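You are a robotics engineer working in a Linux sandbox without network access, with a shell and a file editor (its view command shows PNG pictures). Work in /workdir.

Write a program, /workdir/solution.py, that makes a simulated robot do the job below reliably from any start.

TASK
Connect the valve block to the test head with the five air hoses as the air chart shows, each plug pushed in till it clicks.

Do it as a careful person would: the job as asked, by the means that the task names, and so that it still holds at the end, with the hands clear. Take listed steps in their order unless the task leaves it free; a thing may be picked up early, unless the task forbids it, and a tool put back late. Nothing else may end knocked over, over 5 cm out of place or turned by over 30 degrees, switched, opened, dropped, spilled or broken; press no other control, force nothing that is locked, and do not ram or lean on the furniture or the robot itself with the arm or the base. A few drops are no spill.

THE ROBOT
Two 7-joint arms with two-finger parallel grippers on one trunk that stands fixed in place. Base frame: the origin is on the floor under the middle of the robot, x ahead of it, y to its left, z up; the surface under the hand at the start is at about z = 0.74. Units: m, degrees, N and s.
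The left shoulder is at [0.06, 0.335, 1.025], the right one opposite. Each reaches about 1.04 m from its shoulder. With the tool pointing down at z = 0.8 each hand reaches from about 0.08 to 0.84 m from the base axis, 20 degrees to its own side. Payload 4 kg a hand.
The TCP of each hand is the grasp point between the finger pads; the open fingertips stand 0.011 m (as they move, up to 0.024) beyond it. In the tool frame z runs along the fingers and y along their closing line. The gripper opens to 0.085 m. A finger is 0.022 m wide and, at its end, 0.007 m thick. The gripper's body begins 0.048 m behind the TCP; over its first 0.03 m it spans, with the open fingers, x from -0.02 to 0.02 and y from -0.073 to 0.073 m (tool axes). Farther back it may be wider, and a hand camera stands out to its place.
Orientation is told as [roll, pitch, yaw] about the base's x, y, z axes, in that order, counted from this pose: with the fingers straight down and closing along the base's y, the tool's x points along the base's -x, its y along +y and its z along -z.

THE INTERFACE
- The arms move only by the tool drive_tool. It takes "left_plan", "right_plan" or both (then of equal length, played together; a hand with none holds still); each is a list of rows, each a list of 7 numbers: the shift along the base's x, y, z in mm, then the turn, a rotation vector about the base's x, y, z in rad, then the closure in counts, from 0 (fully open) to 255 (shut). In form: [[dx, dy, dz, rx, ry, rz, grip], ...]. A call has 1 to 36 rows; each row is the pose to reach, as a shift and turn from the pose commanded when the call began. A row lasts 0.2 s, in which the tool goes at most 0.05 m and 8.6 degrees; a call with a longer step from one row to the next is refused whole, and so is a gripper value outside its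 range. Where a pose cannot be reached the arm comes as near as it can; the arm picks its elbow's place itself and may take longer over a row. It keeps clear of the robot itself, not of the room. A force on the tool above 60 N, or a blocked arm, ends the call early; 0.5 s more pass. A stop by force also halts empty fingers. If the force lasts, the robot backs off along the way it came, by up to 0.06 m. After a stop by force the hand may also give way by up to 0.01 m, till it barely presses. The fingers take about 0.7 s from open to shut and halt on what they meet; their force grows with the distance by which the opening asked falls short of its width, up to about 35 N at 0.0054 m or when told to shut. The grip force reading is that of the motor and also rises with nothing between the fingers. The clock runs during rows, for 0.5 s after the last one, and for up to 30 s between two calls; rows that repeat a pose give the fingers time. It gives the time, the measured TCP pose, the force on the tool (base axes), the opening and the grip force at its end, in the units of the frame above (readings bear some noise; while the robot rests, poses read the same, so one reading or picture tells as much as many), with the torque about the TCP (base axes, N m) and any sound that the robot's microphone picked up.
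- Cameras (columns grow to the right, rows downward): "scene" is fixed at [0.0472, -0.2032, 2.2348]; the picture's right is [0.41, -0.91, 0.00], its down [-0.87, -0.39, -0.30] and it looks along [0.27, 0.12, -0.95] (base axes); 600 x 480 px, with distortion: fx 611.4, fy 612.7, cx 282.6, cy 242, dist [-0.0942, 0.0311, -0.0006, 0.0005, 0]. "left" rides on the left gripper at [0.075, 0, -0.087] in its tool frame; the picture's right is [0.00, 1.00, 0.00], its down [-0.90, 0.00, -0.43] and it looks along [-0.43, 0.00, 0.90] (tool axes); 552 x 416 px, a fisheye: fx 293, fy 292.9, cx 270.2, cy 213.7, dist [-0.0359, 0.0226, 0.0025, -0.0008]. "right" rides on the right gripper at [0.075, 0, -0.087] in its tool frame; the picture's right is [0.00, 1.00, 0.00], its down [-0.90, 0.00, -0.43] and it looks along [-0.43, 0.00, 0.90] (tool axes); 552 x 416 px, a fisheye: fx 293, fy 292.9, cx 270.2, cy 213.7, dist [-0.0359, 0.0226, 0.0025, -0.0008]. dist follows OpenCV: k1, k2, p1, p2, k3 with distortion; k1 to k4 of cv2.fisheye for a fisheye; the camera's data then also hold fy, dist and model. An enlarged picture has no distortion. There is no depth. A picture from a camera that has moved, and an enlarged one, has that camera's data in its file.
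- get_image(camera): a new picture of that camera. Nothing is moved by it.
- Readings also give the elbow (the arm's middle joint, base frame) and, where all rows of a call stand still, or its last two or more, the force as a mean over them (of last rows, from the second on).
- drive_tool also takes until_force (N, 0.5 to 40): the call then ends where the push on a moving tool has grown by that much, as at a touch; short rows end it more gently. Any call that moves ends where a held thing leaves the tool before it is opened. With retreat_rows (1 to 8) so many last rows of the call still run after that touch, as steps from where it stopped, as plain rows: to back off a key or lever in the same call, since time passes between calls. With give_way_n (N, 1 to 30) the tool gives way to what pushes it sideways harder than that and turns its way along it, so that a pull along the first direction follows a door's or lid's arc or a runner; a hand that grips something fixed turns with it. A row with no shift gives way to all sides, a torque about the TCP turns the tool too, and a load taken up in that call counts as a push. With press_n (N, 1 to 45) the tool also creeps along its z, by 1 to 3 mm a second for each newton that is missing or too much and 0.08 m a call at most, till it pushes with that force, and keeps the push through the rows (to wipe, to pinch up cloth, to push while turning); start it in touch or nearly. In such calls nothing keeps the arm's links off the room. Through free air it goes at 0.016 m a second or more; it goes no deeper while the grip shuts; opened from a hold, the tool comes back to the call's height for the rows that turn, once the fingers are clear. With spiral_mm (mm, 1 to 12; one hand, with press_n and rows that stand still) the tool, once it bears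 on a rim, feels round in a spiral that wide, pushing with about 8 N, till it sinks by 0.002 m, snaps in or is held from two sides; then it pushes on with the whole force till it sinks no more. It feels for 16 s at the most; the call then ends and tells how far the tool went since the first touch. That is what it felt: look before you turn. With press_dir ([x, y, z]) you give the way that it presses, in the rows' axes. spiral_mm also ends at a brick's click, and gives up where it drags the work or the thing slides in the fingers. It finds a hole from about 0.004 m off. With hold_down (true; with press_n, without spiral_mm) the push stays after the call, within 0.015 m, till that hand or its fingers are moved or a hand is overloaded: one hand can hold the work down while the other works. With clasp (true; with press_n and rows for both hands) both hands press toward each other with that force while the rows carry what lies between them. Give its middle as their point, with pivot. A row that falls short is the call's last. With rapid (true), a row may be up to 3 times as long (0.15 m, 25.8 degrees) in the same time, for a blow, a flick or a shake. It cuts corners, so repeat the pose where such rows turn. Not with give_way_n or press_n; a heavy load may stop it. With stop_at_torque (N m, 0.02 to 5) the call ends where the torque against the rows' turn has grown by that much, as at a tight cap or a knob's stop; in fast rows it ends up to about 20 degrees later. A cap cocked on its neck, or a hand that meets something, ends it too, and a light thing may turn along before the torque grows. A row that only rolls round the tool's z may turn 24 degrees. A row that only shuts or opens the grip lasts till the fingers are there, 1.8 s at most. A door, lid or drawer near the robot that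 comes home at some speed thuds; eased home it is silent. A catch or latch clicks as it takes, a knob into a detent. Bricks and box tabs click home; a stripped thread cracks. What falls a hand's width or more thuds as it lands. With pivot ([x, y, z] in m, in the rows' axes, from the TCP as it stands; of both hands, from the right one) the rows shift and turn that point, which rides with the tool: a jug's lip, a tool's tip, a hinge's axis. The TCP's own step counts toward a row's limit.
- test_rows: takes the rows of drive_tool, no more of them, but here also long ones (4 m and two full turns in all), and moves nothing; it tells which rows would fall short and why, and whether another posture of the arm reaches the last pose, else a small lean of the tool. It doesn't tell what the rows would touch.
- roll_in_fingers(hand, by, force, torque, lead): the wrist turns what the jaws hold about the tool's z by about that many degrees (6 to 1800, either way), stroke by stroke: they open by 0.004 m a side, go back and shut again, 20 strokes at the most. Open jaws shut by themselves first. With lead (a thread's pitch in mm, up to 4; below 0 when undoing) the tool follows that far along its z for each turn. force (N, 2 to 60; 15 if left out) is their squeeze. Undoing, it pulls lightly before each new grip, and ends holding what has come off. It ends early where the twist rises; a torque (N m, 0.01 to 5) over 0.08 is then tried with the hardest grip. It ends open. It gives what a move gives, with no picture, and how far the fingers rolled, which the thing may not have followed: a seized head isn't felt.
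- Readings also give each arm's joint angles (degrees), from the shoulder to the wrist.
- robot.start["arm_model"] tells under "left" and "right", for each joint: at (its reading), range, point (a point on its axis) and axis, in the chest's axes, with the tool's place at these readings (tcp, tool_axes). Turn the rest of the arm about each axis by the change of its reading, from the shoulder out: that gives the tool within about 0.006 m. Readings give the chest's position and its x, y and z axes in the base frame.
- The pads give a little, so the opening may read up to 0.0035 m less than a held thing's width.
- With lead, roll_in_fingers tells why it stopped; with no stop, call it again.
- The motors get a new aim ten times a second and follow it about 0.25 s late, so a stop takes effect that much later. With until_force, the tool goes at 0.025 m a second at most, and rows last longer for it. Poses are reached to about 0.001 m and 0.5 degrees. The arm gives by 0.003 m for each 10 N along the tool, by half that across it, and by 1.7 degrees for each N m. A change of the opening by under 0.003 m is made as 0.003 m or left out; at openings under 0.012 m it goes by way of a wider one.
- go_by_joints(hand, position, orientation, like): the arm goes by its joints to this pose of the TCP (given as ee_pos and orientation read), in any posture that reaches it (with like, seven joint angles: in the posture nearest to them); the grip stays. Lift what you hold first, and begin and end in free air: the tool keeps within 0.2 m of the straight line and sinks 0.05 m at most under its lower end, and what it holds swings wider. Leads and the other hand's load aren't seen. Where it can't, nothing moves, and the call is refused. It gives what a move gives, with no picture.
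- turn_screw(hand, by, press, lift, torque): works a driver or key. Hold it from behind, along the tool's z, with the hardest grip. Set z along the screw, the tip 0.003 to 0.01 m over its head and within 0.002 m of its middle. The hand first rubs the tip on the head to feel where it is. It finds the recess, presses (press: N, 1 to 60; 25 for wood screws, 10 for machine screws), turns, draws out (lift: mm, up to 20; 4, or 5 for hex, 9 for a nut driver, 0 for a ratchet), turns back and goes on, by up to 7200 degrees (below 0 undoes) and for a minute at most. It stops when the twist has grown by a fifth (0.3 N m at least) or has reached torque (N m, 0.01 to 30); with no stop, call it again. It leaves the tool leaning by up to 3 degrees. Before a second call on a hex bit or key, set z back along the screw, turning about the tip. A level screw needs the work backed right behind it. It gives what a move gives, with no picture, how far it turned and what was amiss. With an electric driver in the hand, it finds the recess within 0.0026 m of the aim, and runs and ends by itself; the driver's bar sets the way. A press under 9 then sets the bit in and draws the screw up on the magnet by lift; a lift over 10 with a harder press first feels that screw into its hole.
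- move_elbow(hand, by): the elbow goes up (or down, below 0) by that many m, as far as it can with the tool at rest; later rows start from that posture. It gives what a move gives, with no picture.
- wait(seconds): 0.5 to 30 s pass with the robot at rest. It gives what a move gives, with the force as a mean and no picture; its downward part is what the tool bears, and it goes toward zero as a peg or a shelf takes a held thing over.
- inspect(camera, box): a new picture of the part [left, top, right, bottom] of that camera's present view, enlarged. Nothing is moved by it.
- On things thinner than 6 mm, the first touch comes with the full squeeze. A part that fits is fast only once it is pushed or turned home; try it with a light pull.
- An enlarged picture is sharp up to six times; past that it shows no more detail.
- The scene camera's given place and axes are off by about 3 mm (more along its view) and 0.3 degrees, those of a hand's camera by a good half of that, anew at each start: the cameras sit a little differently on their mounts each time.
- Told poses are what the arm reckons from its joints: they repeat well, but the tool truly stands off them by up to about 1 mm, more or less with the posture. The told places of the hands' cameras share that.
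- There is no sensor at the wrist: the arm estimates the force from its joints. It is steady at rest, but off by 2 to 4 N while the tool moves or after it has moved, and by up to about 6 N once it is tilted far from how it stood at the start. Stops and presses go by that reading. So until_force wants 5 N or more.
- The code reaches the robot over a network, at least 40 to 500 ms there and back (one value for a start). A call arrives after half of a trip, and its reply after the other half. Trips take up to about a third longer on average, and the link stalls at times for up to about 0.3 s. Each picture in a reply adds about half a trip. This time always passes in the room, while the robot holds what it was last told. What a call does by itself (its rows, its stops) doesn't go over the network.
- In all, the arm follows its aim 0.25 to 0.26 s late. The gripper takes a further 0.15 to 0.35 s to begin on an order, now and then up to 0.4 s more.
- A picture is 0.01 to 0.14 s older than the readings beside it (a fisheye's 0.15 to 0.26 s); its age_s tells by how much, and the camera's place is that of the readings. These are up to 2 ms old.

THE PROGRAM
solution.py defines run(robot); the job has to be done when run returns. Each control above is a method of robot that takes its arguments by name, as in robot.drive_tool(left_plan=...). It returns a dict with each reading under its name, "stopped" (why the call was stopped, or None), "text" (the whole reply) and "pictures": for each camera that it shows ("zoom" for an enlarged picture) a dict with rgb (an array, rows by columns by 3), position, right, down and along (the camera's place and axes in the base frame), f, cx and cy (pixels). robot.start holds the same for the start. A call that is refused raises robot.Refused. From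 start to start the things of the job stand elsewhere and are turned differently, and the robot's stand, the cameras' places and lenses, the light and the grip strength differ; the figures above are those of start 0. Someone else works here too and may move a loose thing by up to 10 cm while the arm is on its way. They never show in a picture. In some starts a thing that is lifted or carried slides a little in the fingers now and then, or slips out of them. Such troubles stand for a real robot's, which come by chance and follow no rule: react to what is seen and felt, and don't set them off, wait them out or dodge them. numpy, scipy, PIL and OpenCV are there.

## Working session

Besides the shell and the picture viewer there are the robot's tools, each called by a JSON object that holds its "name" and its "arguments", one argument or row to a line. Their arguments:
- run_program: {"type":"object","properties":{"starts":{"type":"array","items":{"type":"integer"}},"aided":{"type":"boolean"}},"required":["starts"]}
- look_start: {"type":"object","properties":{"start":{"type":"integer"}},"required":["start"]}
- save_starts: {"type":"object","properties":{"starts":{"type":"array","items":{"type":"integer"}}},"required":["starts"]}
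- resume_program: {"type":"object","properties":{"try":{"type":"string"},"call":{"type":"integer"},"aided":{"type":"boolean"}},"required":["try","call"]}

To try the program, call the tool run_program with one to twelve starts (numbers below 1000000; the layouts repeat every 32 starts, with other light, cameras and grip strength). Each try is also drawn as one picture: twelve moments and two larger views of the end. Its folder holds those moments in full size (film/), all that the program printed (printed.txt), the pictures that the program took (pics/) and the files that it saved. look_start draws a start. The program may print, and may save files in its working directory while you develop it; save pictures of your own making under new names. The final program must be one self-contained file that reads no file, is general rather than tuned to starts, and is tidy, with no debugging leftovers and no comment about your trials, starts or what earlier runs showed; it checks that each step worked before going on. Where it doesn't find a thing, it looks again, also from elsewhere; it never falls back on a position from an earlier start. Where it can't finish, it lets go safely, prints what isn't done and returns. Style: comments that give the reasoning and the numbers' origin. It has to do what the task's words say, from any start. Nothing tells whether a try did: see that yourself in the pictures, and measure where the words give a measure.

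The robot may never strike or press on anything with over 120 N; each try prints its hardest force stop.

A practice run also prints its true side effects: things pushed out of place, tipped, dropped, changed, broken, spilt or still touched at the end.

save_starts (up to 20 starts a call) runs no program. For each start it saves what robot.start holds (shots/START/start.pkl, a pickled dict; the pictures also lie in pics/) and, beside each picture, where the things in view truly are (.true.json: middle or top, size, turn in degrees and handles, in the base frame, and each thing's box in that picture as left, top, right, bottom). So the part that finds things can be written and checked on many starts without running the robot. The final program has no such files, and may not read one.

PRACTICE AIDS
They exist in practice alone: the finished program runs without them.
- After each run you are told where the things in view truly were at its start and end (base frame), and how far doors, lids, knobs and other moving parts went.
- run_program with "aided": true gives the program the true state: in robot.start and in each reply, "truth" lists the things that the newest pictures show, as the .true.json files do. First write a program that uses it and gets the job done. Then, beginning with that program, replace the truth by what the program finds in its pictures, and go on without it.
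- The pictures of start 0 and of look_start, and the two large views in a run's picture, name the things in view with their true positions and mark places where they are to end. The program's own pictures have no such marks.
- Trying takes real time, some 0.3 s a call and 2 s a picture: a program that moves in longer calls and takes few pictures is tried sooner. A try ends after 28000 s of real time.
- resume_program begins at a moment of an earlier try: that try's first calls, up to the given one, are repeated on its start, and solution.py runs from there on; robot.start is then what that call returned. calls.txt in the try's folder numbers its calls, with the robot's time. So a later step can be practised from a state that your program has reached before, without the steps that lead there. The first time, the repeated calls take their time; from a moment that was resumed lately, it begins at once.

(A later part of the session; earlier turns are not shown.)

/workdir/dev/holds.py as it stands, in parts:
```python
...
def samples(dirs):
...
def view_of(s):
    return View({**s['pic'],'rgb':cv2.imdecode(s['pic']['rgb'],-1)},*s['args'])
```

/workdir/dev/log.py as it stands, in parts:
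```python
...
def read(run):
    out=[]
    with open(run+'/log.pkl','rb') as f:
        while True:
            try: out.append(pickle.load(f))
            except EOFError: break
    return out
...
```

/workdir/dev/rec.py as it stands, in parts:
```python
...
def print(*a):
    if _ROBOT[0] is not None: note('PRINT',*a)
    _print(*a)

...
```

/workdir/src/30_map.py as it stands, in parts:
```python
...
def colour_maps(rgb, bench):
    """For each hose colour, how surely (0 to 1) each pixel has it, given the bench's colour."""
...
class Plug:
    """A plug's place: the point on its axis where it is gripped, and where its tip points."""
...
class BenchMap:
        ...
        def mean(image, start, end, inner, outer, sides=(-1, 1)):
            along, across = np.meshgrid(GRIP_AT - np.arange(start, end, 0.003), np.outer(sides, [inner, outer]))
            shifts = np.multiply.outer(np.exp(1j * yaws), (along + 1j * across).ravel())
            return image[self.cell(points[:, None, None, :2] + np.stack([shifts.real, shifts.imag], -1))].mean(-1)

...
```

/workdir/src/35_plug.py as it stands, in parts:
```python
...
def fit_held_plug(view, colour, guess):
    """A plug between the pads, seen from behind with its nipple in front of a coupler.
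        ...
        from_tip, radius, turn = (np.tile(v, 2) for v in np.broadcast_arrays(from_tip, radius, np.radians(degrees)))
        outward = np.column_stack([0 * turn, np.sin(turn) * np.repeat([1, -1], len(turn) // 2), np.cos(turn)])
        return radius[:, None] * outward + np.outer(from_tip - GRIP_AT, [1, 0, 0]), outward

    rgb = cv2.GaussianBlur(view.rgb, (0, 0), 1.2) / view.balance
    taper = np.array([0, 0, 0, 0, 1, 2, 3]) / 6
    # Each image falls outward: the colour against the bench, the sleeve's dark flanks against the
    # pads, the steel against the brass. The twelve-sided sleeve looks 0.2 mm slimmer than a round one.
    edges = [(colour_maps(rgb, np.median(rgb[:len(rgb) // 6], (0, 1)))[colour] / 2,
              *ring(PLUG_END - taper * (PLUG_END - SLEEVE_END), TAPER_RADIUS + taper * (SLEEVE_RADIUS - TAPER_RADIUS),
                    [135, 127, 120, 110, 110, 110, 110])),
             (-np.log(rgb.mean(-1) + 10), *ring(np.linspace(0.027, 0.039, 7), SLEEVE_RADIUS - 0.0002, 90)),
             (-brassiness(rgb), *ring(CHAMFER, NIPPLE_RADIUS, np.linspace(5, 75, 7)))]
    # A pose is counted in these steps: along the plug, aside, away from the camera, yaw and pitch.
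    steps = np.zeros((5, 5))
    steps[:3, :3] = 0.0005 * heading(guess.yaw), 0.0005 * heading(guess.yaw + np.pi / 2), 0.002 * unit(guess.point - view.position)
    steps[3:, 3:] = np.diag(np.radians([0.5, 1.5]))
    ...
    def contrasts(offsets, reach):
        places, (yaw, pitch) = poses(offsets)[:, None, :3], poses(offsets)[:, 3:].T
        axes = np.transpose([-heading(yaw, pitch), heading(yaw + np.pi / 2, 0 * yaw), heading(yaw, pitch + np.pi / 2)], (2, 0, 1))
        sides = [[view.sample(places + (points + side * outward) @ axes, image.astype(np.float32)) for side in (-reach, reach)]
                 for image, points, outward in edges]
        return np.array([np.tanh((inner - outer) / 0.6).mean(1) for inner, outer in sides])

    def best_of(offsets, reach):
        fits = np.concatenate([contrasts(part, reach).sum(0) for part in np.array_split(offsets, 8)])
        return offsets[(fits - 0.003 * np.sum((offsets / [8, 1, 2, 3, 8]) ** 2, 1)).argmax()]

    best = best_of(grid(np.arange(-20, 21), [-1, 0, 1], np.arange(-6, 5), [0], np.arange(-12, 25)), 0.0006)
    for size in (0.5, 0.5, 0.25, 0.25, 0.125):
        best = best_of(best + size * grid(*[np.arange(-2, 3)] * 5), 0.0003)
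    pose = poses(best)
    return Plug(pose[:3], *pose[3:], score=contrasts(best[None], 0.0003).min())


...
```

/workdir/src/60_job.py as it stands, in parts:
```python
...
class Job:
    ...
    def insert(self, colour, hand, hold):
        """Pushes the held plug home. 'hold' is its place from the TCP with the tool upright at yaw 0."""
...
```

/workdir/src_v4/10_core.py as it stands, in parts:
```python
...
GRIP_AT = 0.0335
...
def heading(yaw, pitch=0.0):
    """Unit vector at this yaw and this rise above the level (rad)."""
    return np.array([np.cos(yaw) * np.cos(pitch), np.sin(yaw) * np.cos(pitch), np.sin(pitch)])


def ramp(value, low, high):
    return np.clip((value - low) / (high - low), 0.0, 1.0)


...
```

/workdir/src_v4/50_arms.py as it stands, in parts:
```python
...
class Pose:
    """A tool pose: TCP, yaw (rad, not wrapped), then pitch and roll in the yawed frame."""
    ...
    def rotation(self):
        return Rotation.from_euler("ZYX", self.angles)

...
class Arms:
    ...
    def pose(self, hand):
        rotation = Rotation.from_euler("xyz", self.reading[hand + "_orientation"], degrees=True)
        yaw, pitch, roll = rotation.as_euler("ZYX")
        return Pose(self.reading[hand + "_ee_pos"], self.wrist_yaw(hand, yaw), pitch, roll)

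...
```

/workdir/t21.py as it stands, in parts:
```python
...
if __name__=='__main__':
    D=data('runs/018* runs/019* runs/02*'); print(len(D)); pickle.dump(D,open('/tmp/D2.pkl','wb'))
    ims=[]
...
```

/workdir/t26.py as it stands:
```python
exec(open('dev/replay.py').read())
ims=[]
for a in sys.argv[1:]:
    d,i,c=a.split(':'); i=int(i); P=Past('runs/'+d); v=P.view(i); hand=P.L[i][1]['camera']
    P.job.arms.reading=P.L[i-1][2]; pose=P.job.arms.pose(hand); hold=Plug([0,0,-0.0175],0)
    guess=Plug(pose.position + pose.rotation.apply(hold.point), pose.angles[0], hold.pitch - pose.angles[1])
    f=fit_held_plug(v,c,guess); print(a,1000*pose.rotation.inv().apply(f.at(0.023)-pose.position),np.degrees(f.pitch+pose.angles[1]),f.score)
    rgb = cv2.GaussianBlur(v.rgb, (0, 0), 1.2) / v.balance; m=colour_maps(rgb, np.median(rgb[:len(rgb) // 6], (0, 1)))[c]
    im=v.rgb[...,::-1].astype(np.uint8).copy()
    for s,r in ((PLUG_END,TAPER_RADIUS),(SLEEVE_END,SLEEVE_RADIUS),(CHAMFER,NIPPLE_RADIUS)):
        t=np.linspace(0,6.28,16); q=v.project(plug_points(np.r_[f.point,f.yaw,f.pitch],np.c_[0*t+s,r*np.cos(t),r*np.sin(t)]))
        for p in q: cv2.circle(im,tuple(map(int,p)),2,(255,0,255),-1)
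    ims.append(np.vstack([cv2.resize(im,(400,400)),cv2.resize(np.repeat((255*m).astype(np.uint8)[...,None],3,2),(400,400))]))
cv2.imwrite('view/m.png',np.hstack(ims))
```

```bash
cd /workdir && cat src/40_plan.py; cat dev/holds.py dev/replay.py
```

```text
# ======================================================================== where the hands may grip

GRIP_OPENING = 0.024                            # 4 mm to spare on each side of a sleeve
HOSE_OPENING = 0.017
MOST_LEAN = np.radians(13)                      # with more, the upper pad misses a sleeve's middle
PAD_HALF, FINGER_THICKNESS = 0.011, 0.007
# The nearly shut gripper in slices: height above the fingertips, reach toward the plug's tip,
# reach toward the hose (where the camera stands out), half width.
SLICES = [(0.0, 0.011, 0.011, 0.019), (0.03, 0.011, 0.011, 0.021), (0.041, 0.02, 0.02, 0.033),
          (0.051, 0.02, 0.02, 0.043), (0.072, 0.02, 0.02, 0.06), (0.093, 0.02, 0.02, 0.066),
          (0.099, -0.055, 0.098, 0.023), (0.112, 0.038, 0.038, 0.04), (0.16, 0.047, 0.1, 0.05), (0.22, 0.05, 0.05, 0.05)]
GRIPPER = np.array([[a, b, height] for height, ahead, behind, half in SLICES
                    for a in (ahead, -behind) for b in (-half, 0.0, half)])
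# The bench that is free for laying plugs down, from the middle between the two rows of ports.
FRONT_EDGE, FRONT_LIMIT, SIDE_LIMIT = -0.31, -0.285, 0.56


def placed(shape, points, yaws):
    """A shape given as (ahead, leftward[, up]), set at each of the points with each one's yaw."""
    flat = np.multiply.outer(np.exp(1j * np.asarray(yaws)), shape[:, 0] + 1j * shape[:, 1])
    up = shape[:, 2] if shape.shape[1] > 2 else 0.0
    return np.asarray(points)[..., None, :] + np.stack([flat.real, flat.imag, 0 * flat.real + up], -1)


def fixture_gap(rows, seated, points):
    """Distance of points from the fixtures, their couplers and the seated plugs."""
    gap = np.inf
    for hand, row in rows.items():
        local = row.local(points)
        boxes = [(near, far, 0.0, half, -PORT_HEIGHT, top - PORT_HEIGHT) for near, far, half, top in row.boxes]
        boxes += [(0.0, COUPLER_LENGTH, 0.0, 2 * PORT_PITCH + COUPLER_RADIUS, -COUPLER_RADIUS, COUPLER_RADIUS)]
        boxes += [(-0.045, 0.0, (2 - port) * PORT_PITCH, SLEEVE_RADIUS, -SLEEVE_RADIUS, SLEEVE_RADIUS)
                  for side, port in seated if side == hand]
        for near, far, aside, half, low, high in boxes:
            outside = np.maximum([near, aside - half, low] - local, local - [far, aside + half, high])
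            gap = np.minimum(gap, np.linalg.norm(np.maximum(outside, 0), axis=-1))
    return gap


def wrist_room(hand, points, yaws, lean):
    """How far the wrist stays outside the elbow's limit with the fingertips at these points."""
    up = placed(np.array([[0.0, -np.sin(lean), np.cos(lean)]]), np.zeros(3), yaws)[..., 0, :]
    return np.linalg.norm(points + (FINGERTIP + WRIST) * up - SHOULDER * [1, SIDE[hand], 1], axis=-1) - NEAREST


def outward(hand, yaws):
    """Degrees by which that wrist must turn outward to get to these yaws; it has -20 to 284."""
    return np.degrees(SIDE[hand] * Arms.wrist_yaw(hand, yaws))


def least_lean(hand, point, yaw):
    """The roll about a plug's axis that lets the hand reach it close to its shoulder; None if none does."""
    leans = sorted(np.linspace(-MOST_LEAN, MOST_LEAN, 27), key=abs)
    return next((lean for lean in leans if wrist_room(hand, point, yaw, lean) > 0), None)


def way_in(view, plug, colours, rows, seated):
    """How the fingers get to a plug that is seen from straight above, among hoses of these colours.

    None if they can come down open; else the nearest offset at which they pass when shut.
    """
    rgb = cv2.GaussianBlur(view.rgb, (0, 0), 1.5) / view.balance
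    maps = colour_maps(rgb, np.median(rgb, (0, 1)))
    hoses = sum((maps[colour] for colour in colours), np.zeros(rgb.shape[:2], np.float32))

    def blocked(offsets, half_width):
        shape = grid(np.linspace(-PAD_HALF - 0.002, PAD_HALF + 0.002, 9), np.linspace(-half_width, half_width, 13))
        points = placed(shape, plug.point + offsets, np.full(len(offsets), plug.yaw))
        ahead = points[..., :1] - rows["left"].middle[0]
        return (view.sample(points + hanging_height(ahead) * UP, hoses) > 0.5).mean(-1)

    if blocked(np.zeros((1, 3)), GRIP_OPENING / 2 + FINGER_THICKNESS)[0] < 0.02:
        return None
    offsets = grid(*[np.arange(-0.033, 0.034, 0.003)] * 2, [0.0])
    gaps = fixture_gap(rows, seated, placed(GRIPPER, plug.point + offsets + 0.01 * UP, np.full(len(offsets), plug.yaw)))
    costs = np.linalg.norm(offsets, axis=-1) + blocked(offsets, FINGER_THICKNESS + 0.003) + (gaps.min(-1) < 0.003)
    return offsets[costs.argmin()]


def hanging_curve(first, second):
    """About where a hose lies once it joins these two ports: a Bezier loop of its length."""
    t = np.linspace(0, 1, 150)[:, None]
    a, b = (port - [PLUG_END - NIPPLE_END, 0, 0] for port in (first, second))

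    def loop(depth):
        return a + (b - a) * t * t * (3 - 2 * t) - 3 * t * (1 - t) * [depth, 0, 0]

    return loop(min(np.arange(0.05, 0.35, 0.005), key=lambda d: abs(arc_lengths(loop(d))[-1] - HOSE_LENGTH)))


# ======================================================================== how a hose follows a hand

# A hose with its plugs is taken as a springy chain that rubs on the bench; places are x + iy.
# Its stiffness (m^2) and friction (per m, and where it touches another hose), in units of a plug's
# friction, are fitted to pictures of moved hoses.
LINKS, STIFFNESS, HOSE_FRICTION, CROSSING_FRICTION = 14, 0.03, 6.0, 0.4
RAISED = 0.15                                   # this much on each side of a lifting hand rubs less
GUIDED = 10.0                                   # among connected hoses it slides along, but hardly sideways
MOST_BEND = np.radians(40)                      # from link to link; a much sharper bend leaves a kink
LOW_LIFT, HIGH_LIFT = 0.025, 0.065              # over loose hoses, and over connected ones
END = {"left": 0, "right": -1}


def flat(points):
    return np.asarray(points)[..., 0] + 1j * np.asarray(points)[..., 1]


def settle(chains, friction, fenced, held=(), places=None):
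    """Where the chains come to rest when their held nodes go to these places.

    It is the least sum of bending energy and friction work, found by reweighted least squares.
    """
    lengths, aims = abs(np.diff(chains)), chains.copy()
    aims[:, held] = places
    ways = np.exp(1j * np.angle(np.gradient(chains, axis=-1)))[..., None]
    sideways = np.where(fenced, GUIDED, 1.0)[..., None]

    def effort(slides):
        return (slides / ways).real + 1j * sideways * (slides / ways).imag

    state = np.column_stack([chains[:, 0].real, chains[:, 0].imag, np.unwrap(np.angle(np.diff(chains)))])
    bends = np.diff(np.eye(LINKS + 2)[2:], axis=0)
    spring, behind = STIFFNESS / lengths.mean() * bends.T @ bends, np.tri(LINKS + 1, LINKS, -1)
    for creep in (0.01, 0.004, 0.002, 0.001, 0.0005, None):
        links = lengths * np.exp(1j * state[:, 2:])
        nodes = flat(state)[:, None] + links @ behind.T
        if creep is None:
            return nodes
        slides = effort((nodes - aims)[..., None])
        weights = friction[:, None] / np.maximum(abs(slides), creep)
        weights[:, held] = 1e5
        slopes = effort(np.concatenate([np.broadcast_to([1, 1j], (*nodes.shape, 2)), 1j * links[:, None] * behind], -1))
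        weighted = (slopes.conj() * weights).transpose(0, 2, 1)
        pull = (weighted @ slides).real + (state @ spring)[..., None]
        state = state - np.linalg.solve((weighted @ slopes).real + spring, pull)[..., 0]


def sharpest(chains):
    return abs(np.diff(np.unwrap(np.angle(np.diff(chains))))).max(-1)


def beside(chains, points):
    """For each chain and point: the signed distance (NaN beyond the ends), and the nearest node."""
    nearest = abs(points[:, None] - chains[:, None]).argmin(-1)
    way = np.take_along_axis(np.gradient(chains, axis=-1), nearest, -1)
    local = (points - np.take_along_axis(chains, nearest, -1)) / way * abs(way)
    beyond = ((nearest == 0) & (local.real < -0.03)) | ((nearest == LINKS) & (local.real > 0.03))
    return np.where(beyond, np.nan, local.imag), nearest


# ======================================================================== what to do next

Grip = namedtuple("Grip", "cost hand point yaw lean opening")
Shift = namedtuple("Shift", "gain colour grip move turn lift outcome")


def lacking(room, doubt):
    """How likely (0 to 1) there is no room, when it is known to within this doubt."""
    return ramp(room, doubt, -0.5 * doubt)


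class Layout:
    """One survey of the bench, what is in the way there, and what would clear it.

    A connected hose hangs as a loop that fences in what lies under it, so plugs that are hard to
    get at are best moved before that. The measure is 'trouble': about 1 for each plug that can't
    be taken at its turn, in the best order of connecting.
    """

    def __init__(self, bench, rows, chart, seated):
        self.bench, self.rows, self.seated = bench, rows, seated
        self.floor = bench.z - 0.006
        self.loops, self.hoses, self.plugs, self.chains, self.unseen, self.connected = {}, {}, {}, {}, [], []
        for colour, ports in chart.items():
            places = {hand: rows[hand].ports[ports[hand]] for hand in HANDS}
            self.loops[colour] = hanging_curve(*places.values())
            fixed = {hand: place for hand, place in places.items() if (hand, ports[hand]) in seated}
            if len(fixed) == 2:
                self.connected.append(colour)
            elif hose := bench.trace(colour, *fixed.values()):
                self.add(hose, fixed)
            else:
                self.unseen.append(colour)
        self.loose = list(self.hoses)
        self.rooms = {colour: self.distances(bench.maps[colour] > 0.5) for colour in self.loose}
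        self.hanging_room = self.distances(bench.hanging | (sum(bench.maps[c] for c in self.unseen) > 0.5))
        self.free = {colour: np.min([self.hanging_room, *(self.rooms[c] for c in self.loose if c != colour)], 0)
                     for colour in self.loose}
        self.clutter_room = self.distances(bench.clutter)
        self.fence = np.maximum.accumulate(bench.hanging, 0)        # all between the loops and the ports
        self.under = {(a, b): a != b and bench.lies_under(self.hoses[a], self.hoses[b])
                      for a in self.loose for b in self.loose}
        self.orders = np.array(list(permutations(range(len(self.loose)))))
        self.costs = np.zeros((len(self.loose),) * 2)
        for k, colour in enumerate(self.loose):
            self.costs[k], self.costs[:, k] = (c[0] for c in self.costs_of(colour, self.chains[colour][None], 0.0))

    def add(self, hose, fixed):
        """Notes a traced hose, whose seated end (if any) is its last, from its left end to its right."""
        if "left" in fixed or (not fixed and hose.curve[-1, 1] > hose.curve[0, 1]):
            hose = Hose(hose.colour, hose.curve[::-1], hose.plugs[::-1])
        plugs = {hand: hose.plugs[END[hand]] for hand in HANDS if hand not in fixed}
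        ends = {hand: flat(place) - (GRIP_AT - NIPPLE_END) for hand, place in fixed.items()}
        hidden = max(HOSE_LENGTH - arc_lengths(hose.curve)[-1], 0) / max(list(plugs.values()).count(None), 1)
        for hand, plug in plugs.items():
            # A hidden plug lies straight on from where its hose is last seen.
            curve = hose.curve[::int(SIDE[hand])]
            ends[hand] = flat(plug.point if plug else curve[0] + (hidden + PLUG_END - GRIP_AT) * unit(curve[0] - curve[10]))
        line = np.r_[ends["left"], flat(hose.curve), ends["right"]]
        run = np.r_[0, np.cumsum(abs(np.diff(line)))]
        self.chains[hose.colour] = np.interp(np.linspace(0, run[-1], LINKS + 1), run, line)
        self.hoses[hose.colour], self.plugs[hose.colour] = hose, plugs

    # ---- room for the hands ----

    def distances(self, taken):
        """Each cell's distance from those that are taken, or from the map's far edge."""
        return ndimage.distance_transform_edt(np.pad(~taken[:-1], ((0, 1), (0, 0)))) * self.bench.STEP

    def on_bench(self, places):
        return np.stack([np.real(places), np.imag(places), np.full(np.shape(places), self.floor)], -1)

    def fenced(self, places):
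        return self.fence[self.bench.cell(self.on_bench(places))]

    def finger_room(self, distances, places, yaws, opening=GRIP_OPENING):
        """Least distance (by that map) from where the fingers come down and close, less a millimetre."""
        inner = SLEEVE_RADIUS if opening == GRIP_OPENING else HOSE_RADIUS
        across = np.linspace(inner + 0.002, opening / 2 + FINGER_THICKNESS, 4)
        shape = grid(np.linspace(-PAD_HALF, PAD_HALF, 5), np.r_[-across, across])
        distances = distances[self.bench.cell(placed(shape, self.on_bench(places), yaws))]
        # Below zero it counts how much of the footprint is taken, to tell bad from worse.
        return distances.min(-1) - 0.001 - 0.01 * np.mean(distances == 0, -1)

    def body_room(self, places, yaws):
        """Least distance, less 4 mm, of the gripper from fixtures and other bulky things."""
        points = self.on_bench(places)
        gap = fixture_gap(self.rows, self.seated, placed(GRIPPER, points, yaws)).min(-1)
        behind = self.bench.middle[0] + 0.02 - points[..., 0]       # chart and bin stand behind the ports
        return np.minimum(np.minimum(gap, behind), self.clutter_room[self.bench.cell(points)] - 0.05) - 0.004

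    def loop_gap(self, colour, places):
        """How far places lie outside the loop that this hose makes once connected; below 0 inside."""
        loop = flat(self.loops[colour][::4])
        nearest = loop[abs(places[..., None] - loop).argmin(-1)]
        return np.copysign(abs(places - nearest), ((places - nearest) / (nearest - loop.mean())).real)

    def plug_rooms(self, colour, hand, chains):
        """For that plug with its hose lying as these chains: its places and yaws, the room that the
        fixtures and the arm's limits leave, that from the loops, and that from each loose hose."""
        end, plug = END[hand], self.plugs[colour][hand]
        places, now = chains[:, end], self.chains[colour]
        yaws = np.angle(places - chains[:, end + int(SIDE[hand])])
        if plug:
            yaws += plug.yaw - np.angle(now[end] - now[end + int(SIDE[hand])])
        points = self.on_bench(places)
        rooms = [self.body_room(places, yaws), places.real - self.bench.middle[0] - FRONT_EDGE,
                 np.maximum(*(wrist_room(hand, points, yaws, lean) for lean in (-MOST_LEAN, MOST_LEAN))),
                 0.001 * (110 - abs(outward(hand, yaws) - 90))]
        if plug is None:
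            rooms.append(abs(places - now[end]) - 0.04)
        if len(self.plugs[colour]) == 2:                            # both hands work at once
            rooms.append((chains[:, 0] - chains[:, -1]).imag - 0.27)
        others = {other: self.finger_room(distances, places, yaws) for other, distances in self.rooms.items() if other != colour}
        return places, yaws, np.min(rooms, 0), self.finger_room(self.hanging_room, places, yaws), others
< truncated lines 268-315 >
...j] += 0.8 * lacking(room, doubt)
        return before, after

    def troubles(self, costs):
        """The trouble of each order, given the costs of each hose going before each other one."""
        turn = np.argsort(self.orders)
        return np.einsum("...ab,oab->...o", costs, turn[:, :, None] <= turn[:, None])

    def next_hose(self, setbacks):
        """The hose that is best connected now; None if none can be taken."""
        troubles = self.troubles(self.costs)
        ready = [(troubles[self.orders[:, 0] == k].min() + 0.15 * setbacks[colour] + len(self.plugs[colour]), colour)
                 for k, colour in enumerate(self.loose) if self.can_take(colour)]
        return min(ready)[1] if ready else None

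    # ---- moving a hose aside ----

    def grips(self, colour, tried):
        """The best place to grip each link of this hose. Earlier grips ('tried') count against it."""
        chain, curve = self.chains[colour], flat(self.hoses[colour].curve)
        options = [(flat(plug.point), plug.yaw, GRIP_OPENING) for plug in self.plugs[colour].values() if plug]
        # Behind a seated plug the hose is still so high in the air that the map misplaces it.
        seats = [chain[END[hand]] for hand in HANDS if hand not in self.plugs[colour]]
        options += [(curve[i], np.angle(curve[i + 4] - curve[i - 4]), HOSE_OPENING) for i in range(6, len(curve) - 6, 2)
                    if all(abs(curve[i] - seat) > 0.14 for seat in seats) and curve[i].real > self.bench.middle[0] + FRONT_EDGE]
        best = {}
        for place, along, opening in options:
            link, point = int(abs(chain[1:] + chain[:-1] - 2 * place).argmin()), self.on_bench(place)
            hand = HANDS[2 * link >= LINKS]
            room = self.finger_room(self.free[colour], place, along, opening)
            # Fingers that stand on a neighbour still reach a plug, but not a thin hose.
            cost = (0.15 * ramp(room, 0.004, 0.0) + (60 if opening == GRIP_OPENING else 300) * max(-room, 0)
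                    + 0.6 * (self.finger_room(self.hanging_room, place, along, opening) < 0)
                    + 0.5 * (self.bench.maps[colour][self.bench.cell(point)] < 0.5)
                    + sum(0.3 if abs(place - other) < 0.02 else 0.1 for other in tried))
            for yaw in sorted((along, along + np.pi), key=lambda y: abs(outward(hand, y) - 90)):
                lean = least_lean(hand, point, yaw)
                if lean is None or (lean and opening == HOSE_OPENING) or abs(outward(hand, yaw) - 132) > 152:
                    continue
                if self.body_room(place, yaw) > 0 and (link not in best or cost < best[link].cost):
                    best[link] = Grip(cost, hand, point, yaw, lean, opening)
        return best

    def swept(self, colour, chains, place):
        """The area (m^2) through which this hose, lifted at that place, would push other hoses."""
        now, area = self.chains[colour], np.zeros(len(chains))
        for other in self.loose:
            if other != colour and not self.under[other, colour]:   # it rides over those below it
                (start,), (nearest,) = beside(now[None], self.chains[other])
                pushed = -beside(chains, self.chains[other])[0] * np.sign(start) + 2 * HOSE_RADIUS
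                low = 1.0 if self.under[colour, other] else ramp(abs(now[nearest] - place), 0.03, RAISED)
                area += np.nansum(np.maximum(pushed, 0) * low, -1) * HOSE_LENGTH / LINKS
        return area

    def forecast(self, colour, link, place, moves, turns, caught):
        """How the hose lies when it is held by that link at each step of these moves, and once let go there."""
        now, held = self.chains[colour], [link, link + 1]
        friction = np.r_[1.0, np.full(LINKS - 1, HOSE_FRICTION * HOSE_LENGTH / LINKS), 1.0]
        friction += CROSSING_FRICTION * (self.free[colour][self.bench.cell(self.on_bench(now))] < 0.009)
        for hand in set(HANDS) - set(self.plugs[colour]):
            friction[[END[hand], END[hand] + int(SIDE[hand])]] = 1000.0
        lifted = friction * np.clip(abs(now - place) / RAISED, 0.05, 1.0) ** 2
        trailing = np.where(np.arange(LINKS + 1) <= link, "left" in caught, "right" in caught)
        chains, outcomes = [np.tile(now, (moves.shape[1], 1))], []
        for move, turn in zip(moves, turns):
            places = (place + move)[:, None] + np.outer(np.exp(1j * turn), now[held] - place)
            chains.append(settle(chains[-1], lifted, trailing & self.fenced(chains[-1]), held, places))
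            outcomes.append(settle(chains[-1], friction, trailing & self.fenced(chains[-1])))
        return np.array(chains[1:]), np.array(outcomes)

    def bumps(self, colour, place, outcomes):
        """The risk from a dragged plug, which shoves what it runs into or is turned aside by it."""
        now, risk = self.chains[colour], np.zeros(outcomes.shape[:2])
        for end in (END[hand] for hand in self.plugs[colour]):
            if abs(now[end] - place) > 0.05:
                path = np.concatenate([np.full((1, risk.shape[1]), now[end]), outcomes[..., end]])
                tips = self.on_bench(path - np.diff(path, axis=0, prepend=path[:1]) / 2)
                for other in self.rooms.keys() - {colour}:
                    near = self.rooms[other][self.bench.cell(tips)] < 0.01
                    risk += (0.1 if self.under[other, colour] else 0.25) * np.maximum.accumulate(near[1:] & ~near[:-1])
                risk += 0.25 * np.maximum.accumulate(fixture_gap(self.rows, self.seated, tips[1:] + 0.005 * UP) < 0.015)
        return risk

    def shifts(self, colour, link, grip, caution):
        """Tries straight moves from this grip in steps of 2 cm, and returns the best as a Shift."""
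        now, curve, hand, place = self.chains[colour], self.hoses[colour].curve, grip.hand, flat(grip.point)
        bearings = np.radians([0, 15, 30, 55, 90, 125, 150, 165])
        # A plug that hangs over the edge has to be swung right round in one go, or it slides back.
        overboard = now.real.min() < self.bench.middle[0] + FRONT_EDGE
        rates = np.radians([-12, -8, 8, 12] if overboard else [-4, 0, 4])
        bearings, rates = grid(grip.yaw + np.r_[bearings, bearings + np.pi], rates).T
        steps = np.arange(1, 12)[:, None]
        moves, turns = 0.02 * steps * np.exp(1j * bearings), steps * rates
        caught = [side for side in self.plugs[colour] if self.fenced(now[END[side]]) and abs(now[END[side]] - place) > 0.01]
        held, outcomes = self.forecast(colour, link, place, moves, turns, caught)

        points = self.on_bench(place + moves)
        allowed = ((self.body_room(place + moves, grip.yaw + turns) > -0.001)
                   & (wrist_room(hand, points, grip.yaw + turns, grip.lean) > -0.002)
                   & (abs(outward(hand, grip.yaw) + SIDE[hand] * np.degrees(turns) - 132) < 152)
                   & (SIDE[hand] * (points - self.bench.middle)[..., 1] > -0.2))
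        # Fingers that cross a connected hose drag it along and pull its plug out, unless they pass above it.
        clearance = np.clip(self.hanging_room[self.bench.cell(grip.point)] - 0.003, 0.012, 0.022)
        high = np.logical_or.accumulate(self.hanging_room[self.bench.cell(points)] < clearance)
        if caught:
            # A plug among the loops comes out only the way it went in: drawn back by its hose.
            behind = {"left": now[max(link - 2, 0)], "right": now[min(link + 3, LINKS)]}
            allowed &= np.any([np.cos(bearings - np.angle(place - behind[side])) > 0.75 for side in caught], 0)
        elif np.any((abs(flat(curve) - place) < RAISED) & (self.bench.maps[colour][self.bench.cell(curve)] < 0.3)):
            allowed &= ~high                            # it would lift the hose that covers it
        for side in HANDS:
            end, links = END[side], link if side == "left" else link - LINKS
            if side in caught:
                # Once it comes free it springs straight, which must not fling it over the edge.
                sprung = held[..., link] - links * (held[..., link + 1] - held[..., link]) - flat(self.bench.middle)
                allowed &= (sprung.real > -0.24) | (outcomes[..., end].real - self.bench.middle[0] > -0.16)
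            elif side not in self.plugs[colour]:
                allowed &= abs(place + moves - now[end]) < max(abs(links) * HOSE_LENGTH / LINKS - 0.04, abs(place - now[end]))
        allowed &= sharpest(held) < max(MOST_BEND, sharpest(now) + 0.1)
        offsets, start = outcomes - flat(self.bench.middle), now - flat(self.bench.middle)
        allowed &= np.all((offsets.real > np.minimum(FRONT_LIMIT, start.real - 0.005))
                          & (abs(offsets.imag) < np.maximum(SIDE_LIMIT, abs(start.imag) + 0.005)), -1)
        allowed = np.logical_and.accumulate(allowed)
        if not allowed.any():
            return None
        risks = (0.6 * abs(moves) + 0.15 * high + self.bumps(colour, place, outcomes))[allowed]
        moves, turns, high, outcomes = moves[allowed], turns[allowed], high[allowed], outcomes[allowed]
        risks += 150 * self.swept(colour, outcomes, place)
        k, costs = self.loose.index(colour), np.tile(self.costs, (len(moves), 1, 1))
        costs[:, k], costs[:, :, k] = self.costs_of(colour, outcomes, abs(moves))
        gains = self.troubles(self.costs).min() - self.troubles(costs).min(-1) - grip.cost - caution * risks
        best = gains.argmax()
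        return Shift(gains[best], colour, grip, self.on_bench(moves[best]) * [1, 1, 0], turns[best],
                     HIGH_LIFT if high[best] else LOW_LIFT, outcomes[best])

    def best_shift(self, tried, caution=1.0):
        """The Shift that lessens the trouble most for its risk; None if nothing can be moved."""
        # Only hoses that have a part in the best order's trouble are worth moving.
        turn = np.argsort(self.orders[self.troubles(self.costs).argmin()])
        costs = self.costs * (turn[:, None] <= turn)
        parts = np.maximum(costs.max(0), costs.max(1))
        shifts = [self.shifts(colour, link, grip, caution) for colour, part in zip(self.loose, parts) if part > 0.25
                  for link, grip in self.grips(colour, tried[colour]).items()]
        return max(filter(None, shifts), key=lambda shift: shift.gain, default=None)
import sys,re; sys.path.insert(0,'/workdir/dev')
from replay import *
def samples(dirs):
    out=[]
    for d in dirs:
        c=d+'/holds.pkl'
        if not os.path.exists(c):
            P=Past(d); S=[]
            for line in open(d+'/notes.txt'):
                m=re.match(r'\[(\d+)\] hold (\w+) (\w+)',line)
                if not m: continue
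                i,colour,hand=int(m[1]),m[2],m[3]
                r=P.L[i-1][2]; a=P.job.arms; a.reading=r; pose=a.pose(hand)
                T=[t for t in P.L[i][2].get('truth',[]) if t['name']==colour+' hose plug']
                if not T: continue
                t=min(T,key=lambda t:np.linalg.norm(np.array(t['centre'])-pose.position))
                pitch=np.radians(t.get('tilt',90)-90)+pose.angles[1]
                cen=pose.rotation.inv().apply(np.array(t['centre'])-pose.position)
                pic=list(P.L[i][2]['pictures'].values())[0]
                S.append(dict(d=d,i=i,colour=colour,hand=hand,pic=pic,args=(a.offset[hand],a.mount[hand],a.balance[hand]),point=cen-0.0105*heading(0,pitch),pitch=pitch,pos=pose.position,ang=pose.angles))
            pickle.dump(S,open(c,'wb'))
        out+=pickle.load(open(c,'rb'))
    return out
def view_of(s):
    return View({**s['pic'],'rgb':cv2.imdecode(s['pic']['rgb'],-1)},*s['args'])
import sys,glob,os,pickle; sys.path.insert(0,'/workdir/dev'); sys.path.insert(0,'/workdir')
from log import *
from mont import mont
def note(*a,**k): pass
def true_hold(*a): return ''
exec(source())
np.set_printoptions(precision=3,suppress=True,linewidth=200)
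class Replay:
    class Refused(Exception): pass
    def __init__(s,L): s.L=L; s.i=0; s.start=decode(L[0][2])
    def __getattr__(s,name):
        def g(**kw):
            s.i+=1; n,_,r,_=s.L[s.i]; assert n==name,(s.i,n,name); return decode(r)
        return g
CHART={'red':{'left':0,'right':1},'yellow':{'left':1,'right':3},'blue':{'left':2,'right':0},'white':{'left':3,'right':4},'green':{'left':4,'right':2}}
class Past:
    def __init__(s,d):
        s.d=d; s.L=read(d); r=Replay(s.L)
        if 'left' not in r.start['pictures'] or 'right' not in r.start['pictures']: r.start['pictures']={h:decode(s.L[k+1][2])['pictures'][h] for k,h in enumerate(HANDS)}
        s.job=job=Job(r); c=d+'/setup.pkl'
        if os.path.exists(c):
            job.arms.mount,job.arms.balance,rows=pickle.load(open(c,'rb'))
            job.rows={h:Row(m,y) for h,(m,y) in rows.items()}; job.rows['left'].boxes=VALVE_BLOCK; job.rows['right'].boxes=TEST_HEAD
            job.middle=np.mean([row.middle for row in job.rows.values()],0); job.floor={h:row.middle[2]-PORT_HEIGHT for h,row in job.rows.items()}
        else:
            job.rise(); job.unwind(); job.calibrate(); job.measure_ports(job.find_fixtures())
            pickle.dump((job.arms.mount,job.arms.balance,{h:(w.middle,w.yaw) for h,w in job.rows.items()}),open(c,'wb'))
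        job.chart=CHART
        s.surveys=[int(f[-7:-4]) for f in sorted(glob.glob(d+'/map_*.png'))]
    def view(s,i):
        n,kw,r,_=s.L[i]; return s.job.arms.view(kw['camera'],list(decode(r)['pictures'].values())[0])
    def seated(s,i):
        out=set()
        for l in s.L[max(0,i-2):i+1]:
            for t in l[2].get('truth',[]):
                if t['name'].endswith('plug'):
                    c=t['name'].split()[0]
                    for h in HANDS:
                        if np.linalg.norm(s.job.port(c,h)-[0.01,0,0]-t['centre'])<0.008: out.add((h,CHART[c][h]))
        return out
    def layout(s,i=None):
        i=i or s.surveys[0]; job=s.job; job.seated=s.seated(i)
        idx=[i-1,i]
        while s.L[idx[0]-2][0]=='get_image' and s.L[idx[0]-3][0]=='get_image': idx=[idx[0]-3,idx[0]-2]+idx
        connected=[c for c in COLOURS if c not in dict(job.missing())]
        return Layout(BenchMap([s.view(k) for k in idx],job.rows,job.middle[2]-PORT_HEIGHT,job.seated,connected),job.rows,CHART,job.seated)
RUNS={k:'runs/017_start%d'%k for k in (0,2,12,13,14,15,16,17,18,19)}
RUNS.update({k:'runs/015_start%d'%k for k in range(6,12)}); RUNS.update({k:'runs/014_start%d'%k for k in (3,4,5)})
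PAL={'red':(0,0,255),'yellow':(0,220,255),'green':(0,200,0),'blue':(255,120,0),'white':(255,255,255)}
def render(Y,txt=''):
    M=Y.bench; im=np.zeros(M.seen.shape+(3,),np.float32); im[M.seen]=70; im[M.clutter]=(90,0,90)
    for c in COLOURS: im=im*(1-M.maps[c][...,None])+M.maps[c][...,None]*np.array(PAL[c])
    return im.astype(np.uint8)
def px(Y,p): c=Y.bench.cell(p); return (int(c[1]),int(c[0]))
def finish(im,txt):
    im=im[::-1,::-1][35:290,50:-50].copy(); cv2.putText(im,txt,(5,20),0,0.6,(255,255,0),1); return im
```

```bash
cd /workdir && python t26.py 026_start36:50:white 027_start34:32:white 027_start34:197:white 026_start36:43:white
```

```text
026_start36:50:white [ 13.512   0.218 -18.131] -4.312500000000001 0.1605835
027_start34:32:white [ 15.767   0.07  -17.491] 1.5000000000000002 0.07030139
027_start34:197:white [ 13.166   0.25  -17.793] 0.7500000000000001 0.12188219
026_start36:43:white [ 10.332   0.641 -17.735] -0.18750000000000006 0.40295547
```

View /workdir/view/m.png

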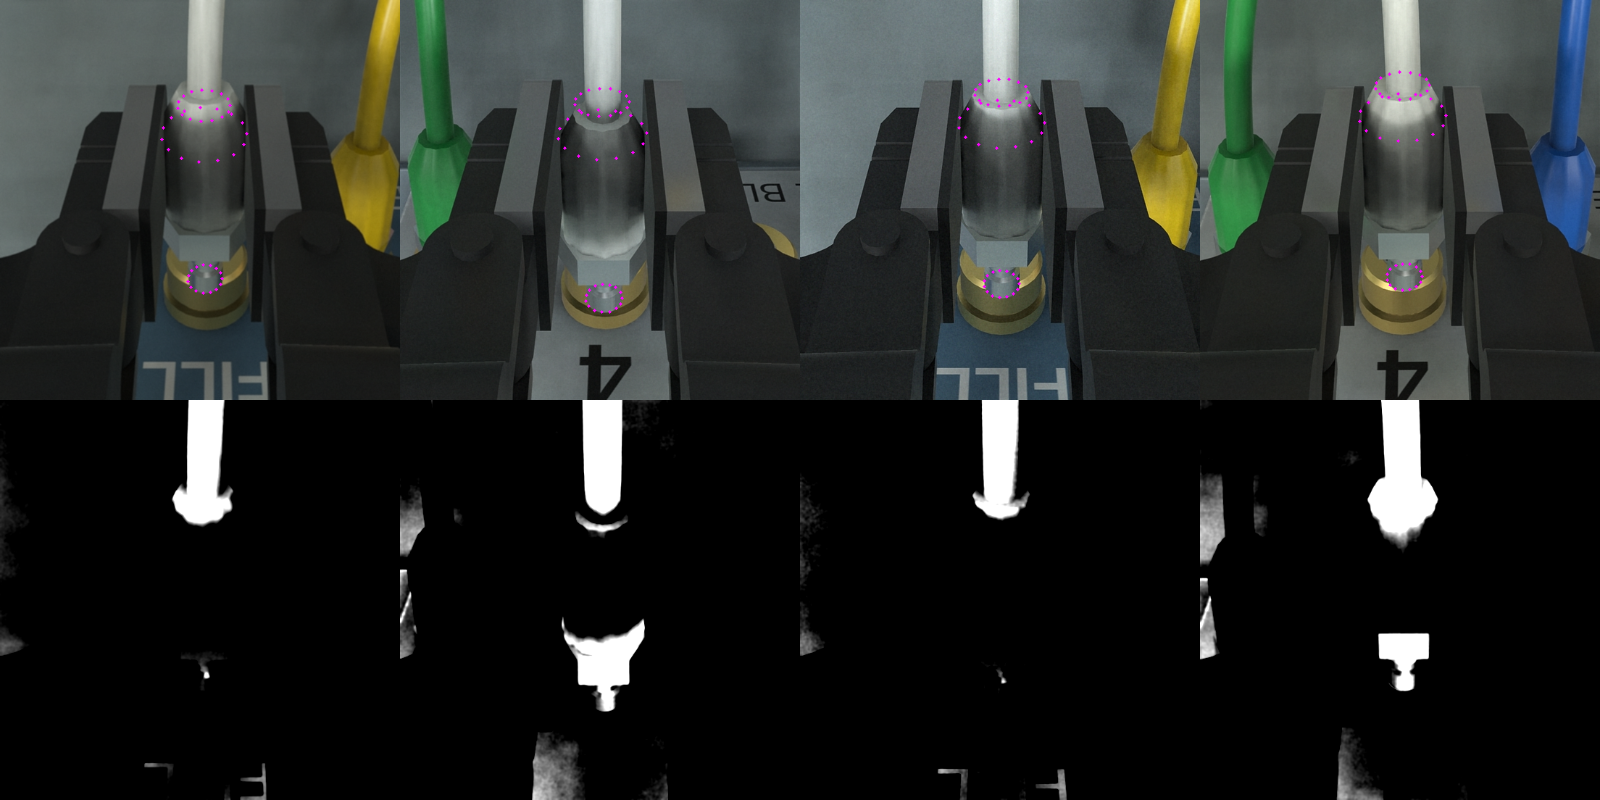

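```bash
cd /workdir && cat > t27.py <<'EOF'
import sys,time; sys.path.insert(0,'dev')
from holds import *
import holds
src=open('src/35_plug.py').read()
S=samples(sorted(glob.glob('runs/018*')+glob.glob('runs/019*')+glob.glob('runs/020*')+glob.glob('runs/021*')))
S=[s for s in S if s['colour']=='white' or abs(s['pitch'])>0.4]
for a in '026_start36:50 027_start34:32 027_start34:197 026_start36:43'.split():
    d,i=a.split(':'); S+=[s for s in samples(['runs/'+d]) if s['i']==int(i)]
print(len(S))
variants={'base':None,
 'ramp1':'ramp(rgb.min(-1)/np.median(rgb[:len(rgb) // 6].min(-1)),0.85,1.25)*0.75',
 'ramp2':'ramp(rgb.min(-1)/np.median(rgb[:len(rgb) // 6].min(-1)),0.9,1.4)*0.75',
 'ramp3':'ramp(rgb.min(-1)/np.median(rgb[:len(rgb) // 6].min(-1)),0.95,1.25)*0.5',
 }
for name,v in variants.items():
    s2=src if v is None else src.replace("colour_maps(rgb, np.median(rgb[:len(rgb) // 6], (0, 1)))[colour] / 2","("+v+" if colour=='white' else colour_maps(rgb, np.median(rgb[:len(rgb) // 6], (0, 1)))[colour] / 2)")
    s2=s2.replace("score=contrasts(best[None], 0.0003).min()","score=contrasts(best[None], 0.0003)[:,0]")
    exec(s2); E=[]; print('==',name)
    for s in S:
        v=view_of(s); pose=Pose(s['pos'],*s['ang']); hold=Plug([0,0,-0.0178],0)
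        guess=Plug(pose.position + pose.rotation.apply(hold.point), pose.angles[0], hold.pitch - pose.angles[1])
        f=fit_held_plug(v,s['colour'],guess)
        pt=pose.rotation.inv().apply(f.point-pose.position); pitch=f.pitch+pose.angles[1]
        tip=pt+GRIP_AT*heading(0,pitch)-(s['point']+GRIP_AT*heading(0,s['pitch']))
        e=np.r_[1000*(pt-s['point']),np.degrees(pitch-s['pitch']),1000*tip[2],f.score]
        if s['colour']=='white' and abs(s['pitch'])<0.4: E.append(e)
        if abs(e[3])>2 or f.score.min()<0.2: print(s['d'][5:],s['i'],s['colour'],s['hand'],'true',(1000*s['point']).round(1),'%.0f'%np.degrees(s['pitch']),'err',e.round(2))
    E=np.array(E); print('mean',E.mean(0),'sd',E.std(0),'min',E.min(0))
EOF
python t27.py
```

```text
44
== base
020_start13 132 blue left true [  1.2  -0.6 -23.7] 30 err [-1.14  0.7   3.32 -8.07 -0.91  0.41  0.51  0.37]
021_start35 235 white left true [  7.5   0.  -19.5] 55 err [  0.97  -0.04  -0.33 -48.7  -24.17   0.05   0.64   0.13]
021_start35 247 white left true [  6.1   0.3 -20.3] 62 err [  0.87  -0.59   1.25 -53.54 -23.52   0.05   0.6    0.14]
021_start35 259 white left true [  5.5  -0.1 -19.4] 61 err [  0.88   0.13   1.16 -53.8  -23.85   0.06   0.58   0.12]
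021_start36 175 white right true [  0.9  -0.4 -16.9] 2 err [ 2.57  0.42 -1.38 -3.05 -3.17  0.15  0.68  0.41]
026_start36 50 white right true [ -0.   -0.7 -16.2] 0 err [ 3.03  1.01 -1.06 -4.7  -3.8   0.16  0.69  0.43]
027_start34 32 white left true [  5.3   0.6 -16. ] -3 err [ 0.   -0.52 -1.87  4.39  0.7   0.07  0.79  0.45]
027_start34 197 white right true [  1.9  -0.1 -16.4] 0 err [ 0.63  0.34 -1.42  0.35 -1.22  0.12  0.79  0.45]
mean [ 0.806  0.149 -0.982  0.021 -0.968  0.457  0.745  0.424] sd [0.79  0.554 1.058 1.371 0.942 0.147 0.053 0.058] min [-1.094 -1.504 -3.107 -4.7   -3.801  0.073  0.645  0.229]
== ramp1
019_start18 184 white right true [ -0.4  -0.1 -22.5] 21 err [-0.16  0.28  2.1  -2.18  0.91  0.23  0.69  0.34]
019_start6 115 white right true [  0.6   0.3 -19.4] -5 err [ 4.89 -0.09 -0.11 -7.3  -4.33  0.14  0.71  0.55]
020_start13 132 blue left true [  1.2  -0.6 -23.7] 30 err [-1.14  0.7   3.32 -8.07 -0.91  0.41  0.51  0.37]
021_start35 235 white left true [  7.5   0.  -19.5] 55 err [  1.01  -0.04  -0.74 -47.95 -24.14   0.23   0.64   0.13]
021_start35 247 white left true [  6.1   0.3 -20.3] 62 err [  0.91  -0.59   0.84 -52.6  -23.38   0.29   0.6    0.14]
021_start35 259 white left true [  5.5  -0.1 -19.4] 61 err [  1.07   0.13   0.55 -52.86 -23.92   0.33   0.58   0.12]
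021_start37 69 white right true [  1.3  -0.9 -17.5] -1 err [ 0.77  1.08 -1.52  2.01 -0.34  0.53  0.72  0.39]
027_start34 32 white left true [  5.3   0.6 -16. ] -3 err [ 1.19 -0.51 -1.28  1.2  -0.57  0.15  0.78  0.47]
mean [ 0.529  0.149 -0.741  0.063 -0.7    0.518  0.741  0.423] sd [0.965 0.552 1.148 1.522 0.914 0.134 0.054 0.059] min [-1.599 -1.507 -3.305 -7.3   -4.325  0.137  0.636  0.231]
== ramp2
019_start18 184 white right true [ -0.4  -0.1 -22.5] 21 err [-0.1   0.28  2.1  -2.36  0.8   0.26  0.7   0.35]
020_start13 132 blue left true [  1.2  -0.6 -23.7] 30 err [-1.14  0.7   3.32 -8.07 -0.91  0.41  0.51  0.37]
021_start35 235 white left true [  7.5   0.  -19.5] 55 err [  1.01  -0.04  -0.74 -47.95 -24.14   0.18   0.65   0.13]
021_start35 247 white left true [  6.1   0.3 -20.3] 62 err [  0.83  -0.59   1.05 -52.79 -23.29   0.22   0.6    0.14]
021_start35 259 white left true [  5.5  -0.1 -19.4] 61 err [  1.21   0.13   0.35 -52.68 -24.01   0.26   0.58   0.12]
027_start34 32 white left true [  5.3   0.6 -16. ] -3 err [ 1.19 -0.57 -1.28  1.2  -0.58  0.12  0.8   0.47]
mean [ 0.532  0.149 -0.857  0.26  -0.703  0.526  0.744  0.424] sd [0.7   0.553 1.146 0.938 0.718 0.13  0.053 0.059] min [-1.537 -1.5   -3.306 -2.363 -2.29   0.123  0.641  0.228]
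== ramp3
019_start18 184 white right true [ -0.4  -0.1 -22.5] 21 err [-0.16  0.28  2.1  -2.18  0.91  0.2   0.7   0.35]
019_start6 115 white right true [  0.6   0.3 -19.4] -5 err [ 3.07 -0.09 -0.08 -4.49 -2.69  0.11  0.7   0.55]
020_start13 132 blue left true [  1.2  -0.6 -23.7] 30 err [-1.14  0.7   3.32 -8.07 -0.91  0.41  0.51  0.37]
021_start35 235 white left true [  7.5   0.  -19.5] 55 err [  0.85  -0.04  -0.33 -48.51 -24.06   0.17   0.64   0.13]
021_start35 247 white left true [  6.1   0.3 -20.3] 62 err [  0.74  -0.59   1.25 -53.35 -23.41   0.2    0.6    0.15]
021_start35 259 white left true [  5.5  -0.1 -19.4] 61 err [  1.21   0.13   0.35 -52.68 -24.01   0.25   0.58   0.12]
021_start37 69 white right true [  1.3  -0.9 -17.5] -1 err [ 0.77  1.08 -1.52  2.01 -0.34  0.48  0.72  0.39]
027_start34 32 white left true [  5.3   0.6 -16. ] -3 err [ 1.19 -0.57 -1.28  1.2  -0.58  0.13  0.79  0.47]
mean [ 0.546  0.146 -0.807  0.147 -0.717  0.452  0.742  0.424] sd [0.785 0.555 1.152 1.213 0.769 0.123 0.053 0.059] min [-1.452 -1.507 -3.305 -4.488 -2.687  0.107  0.636  0.23 ]
```

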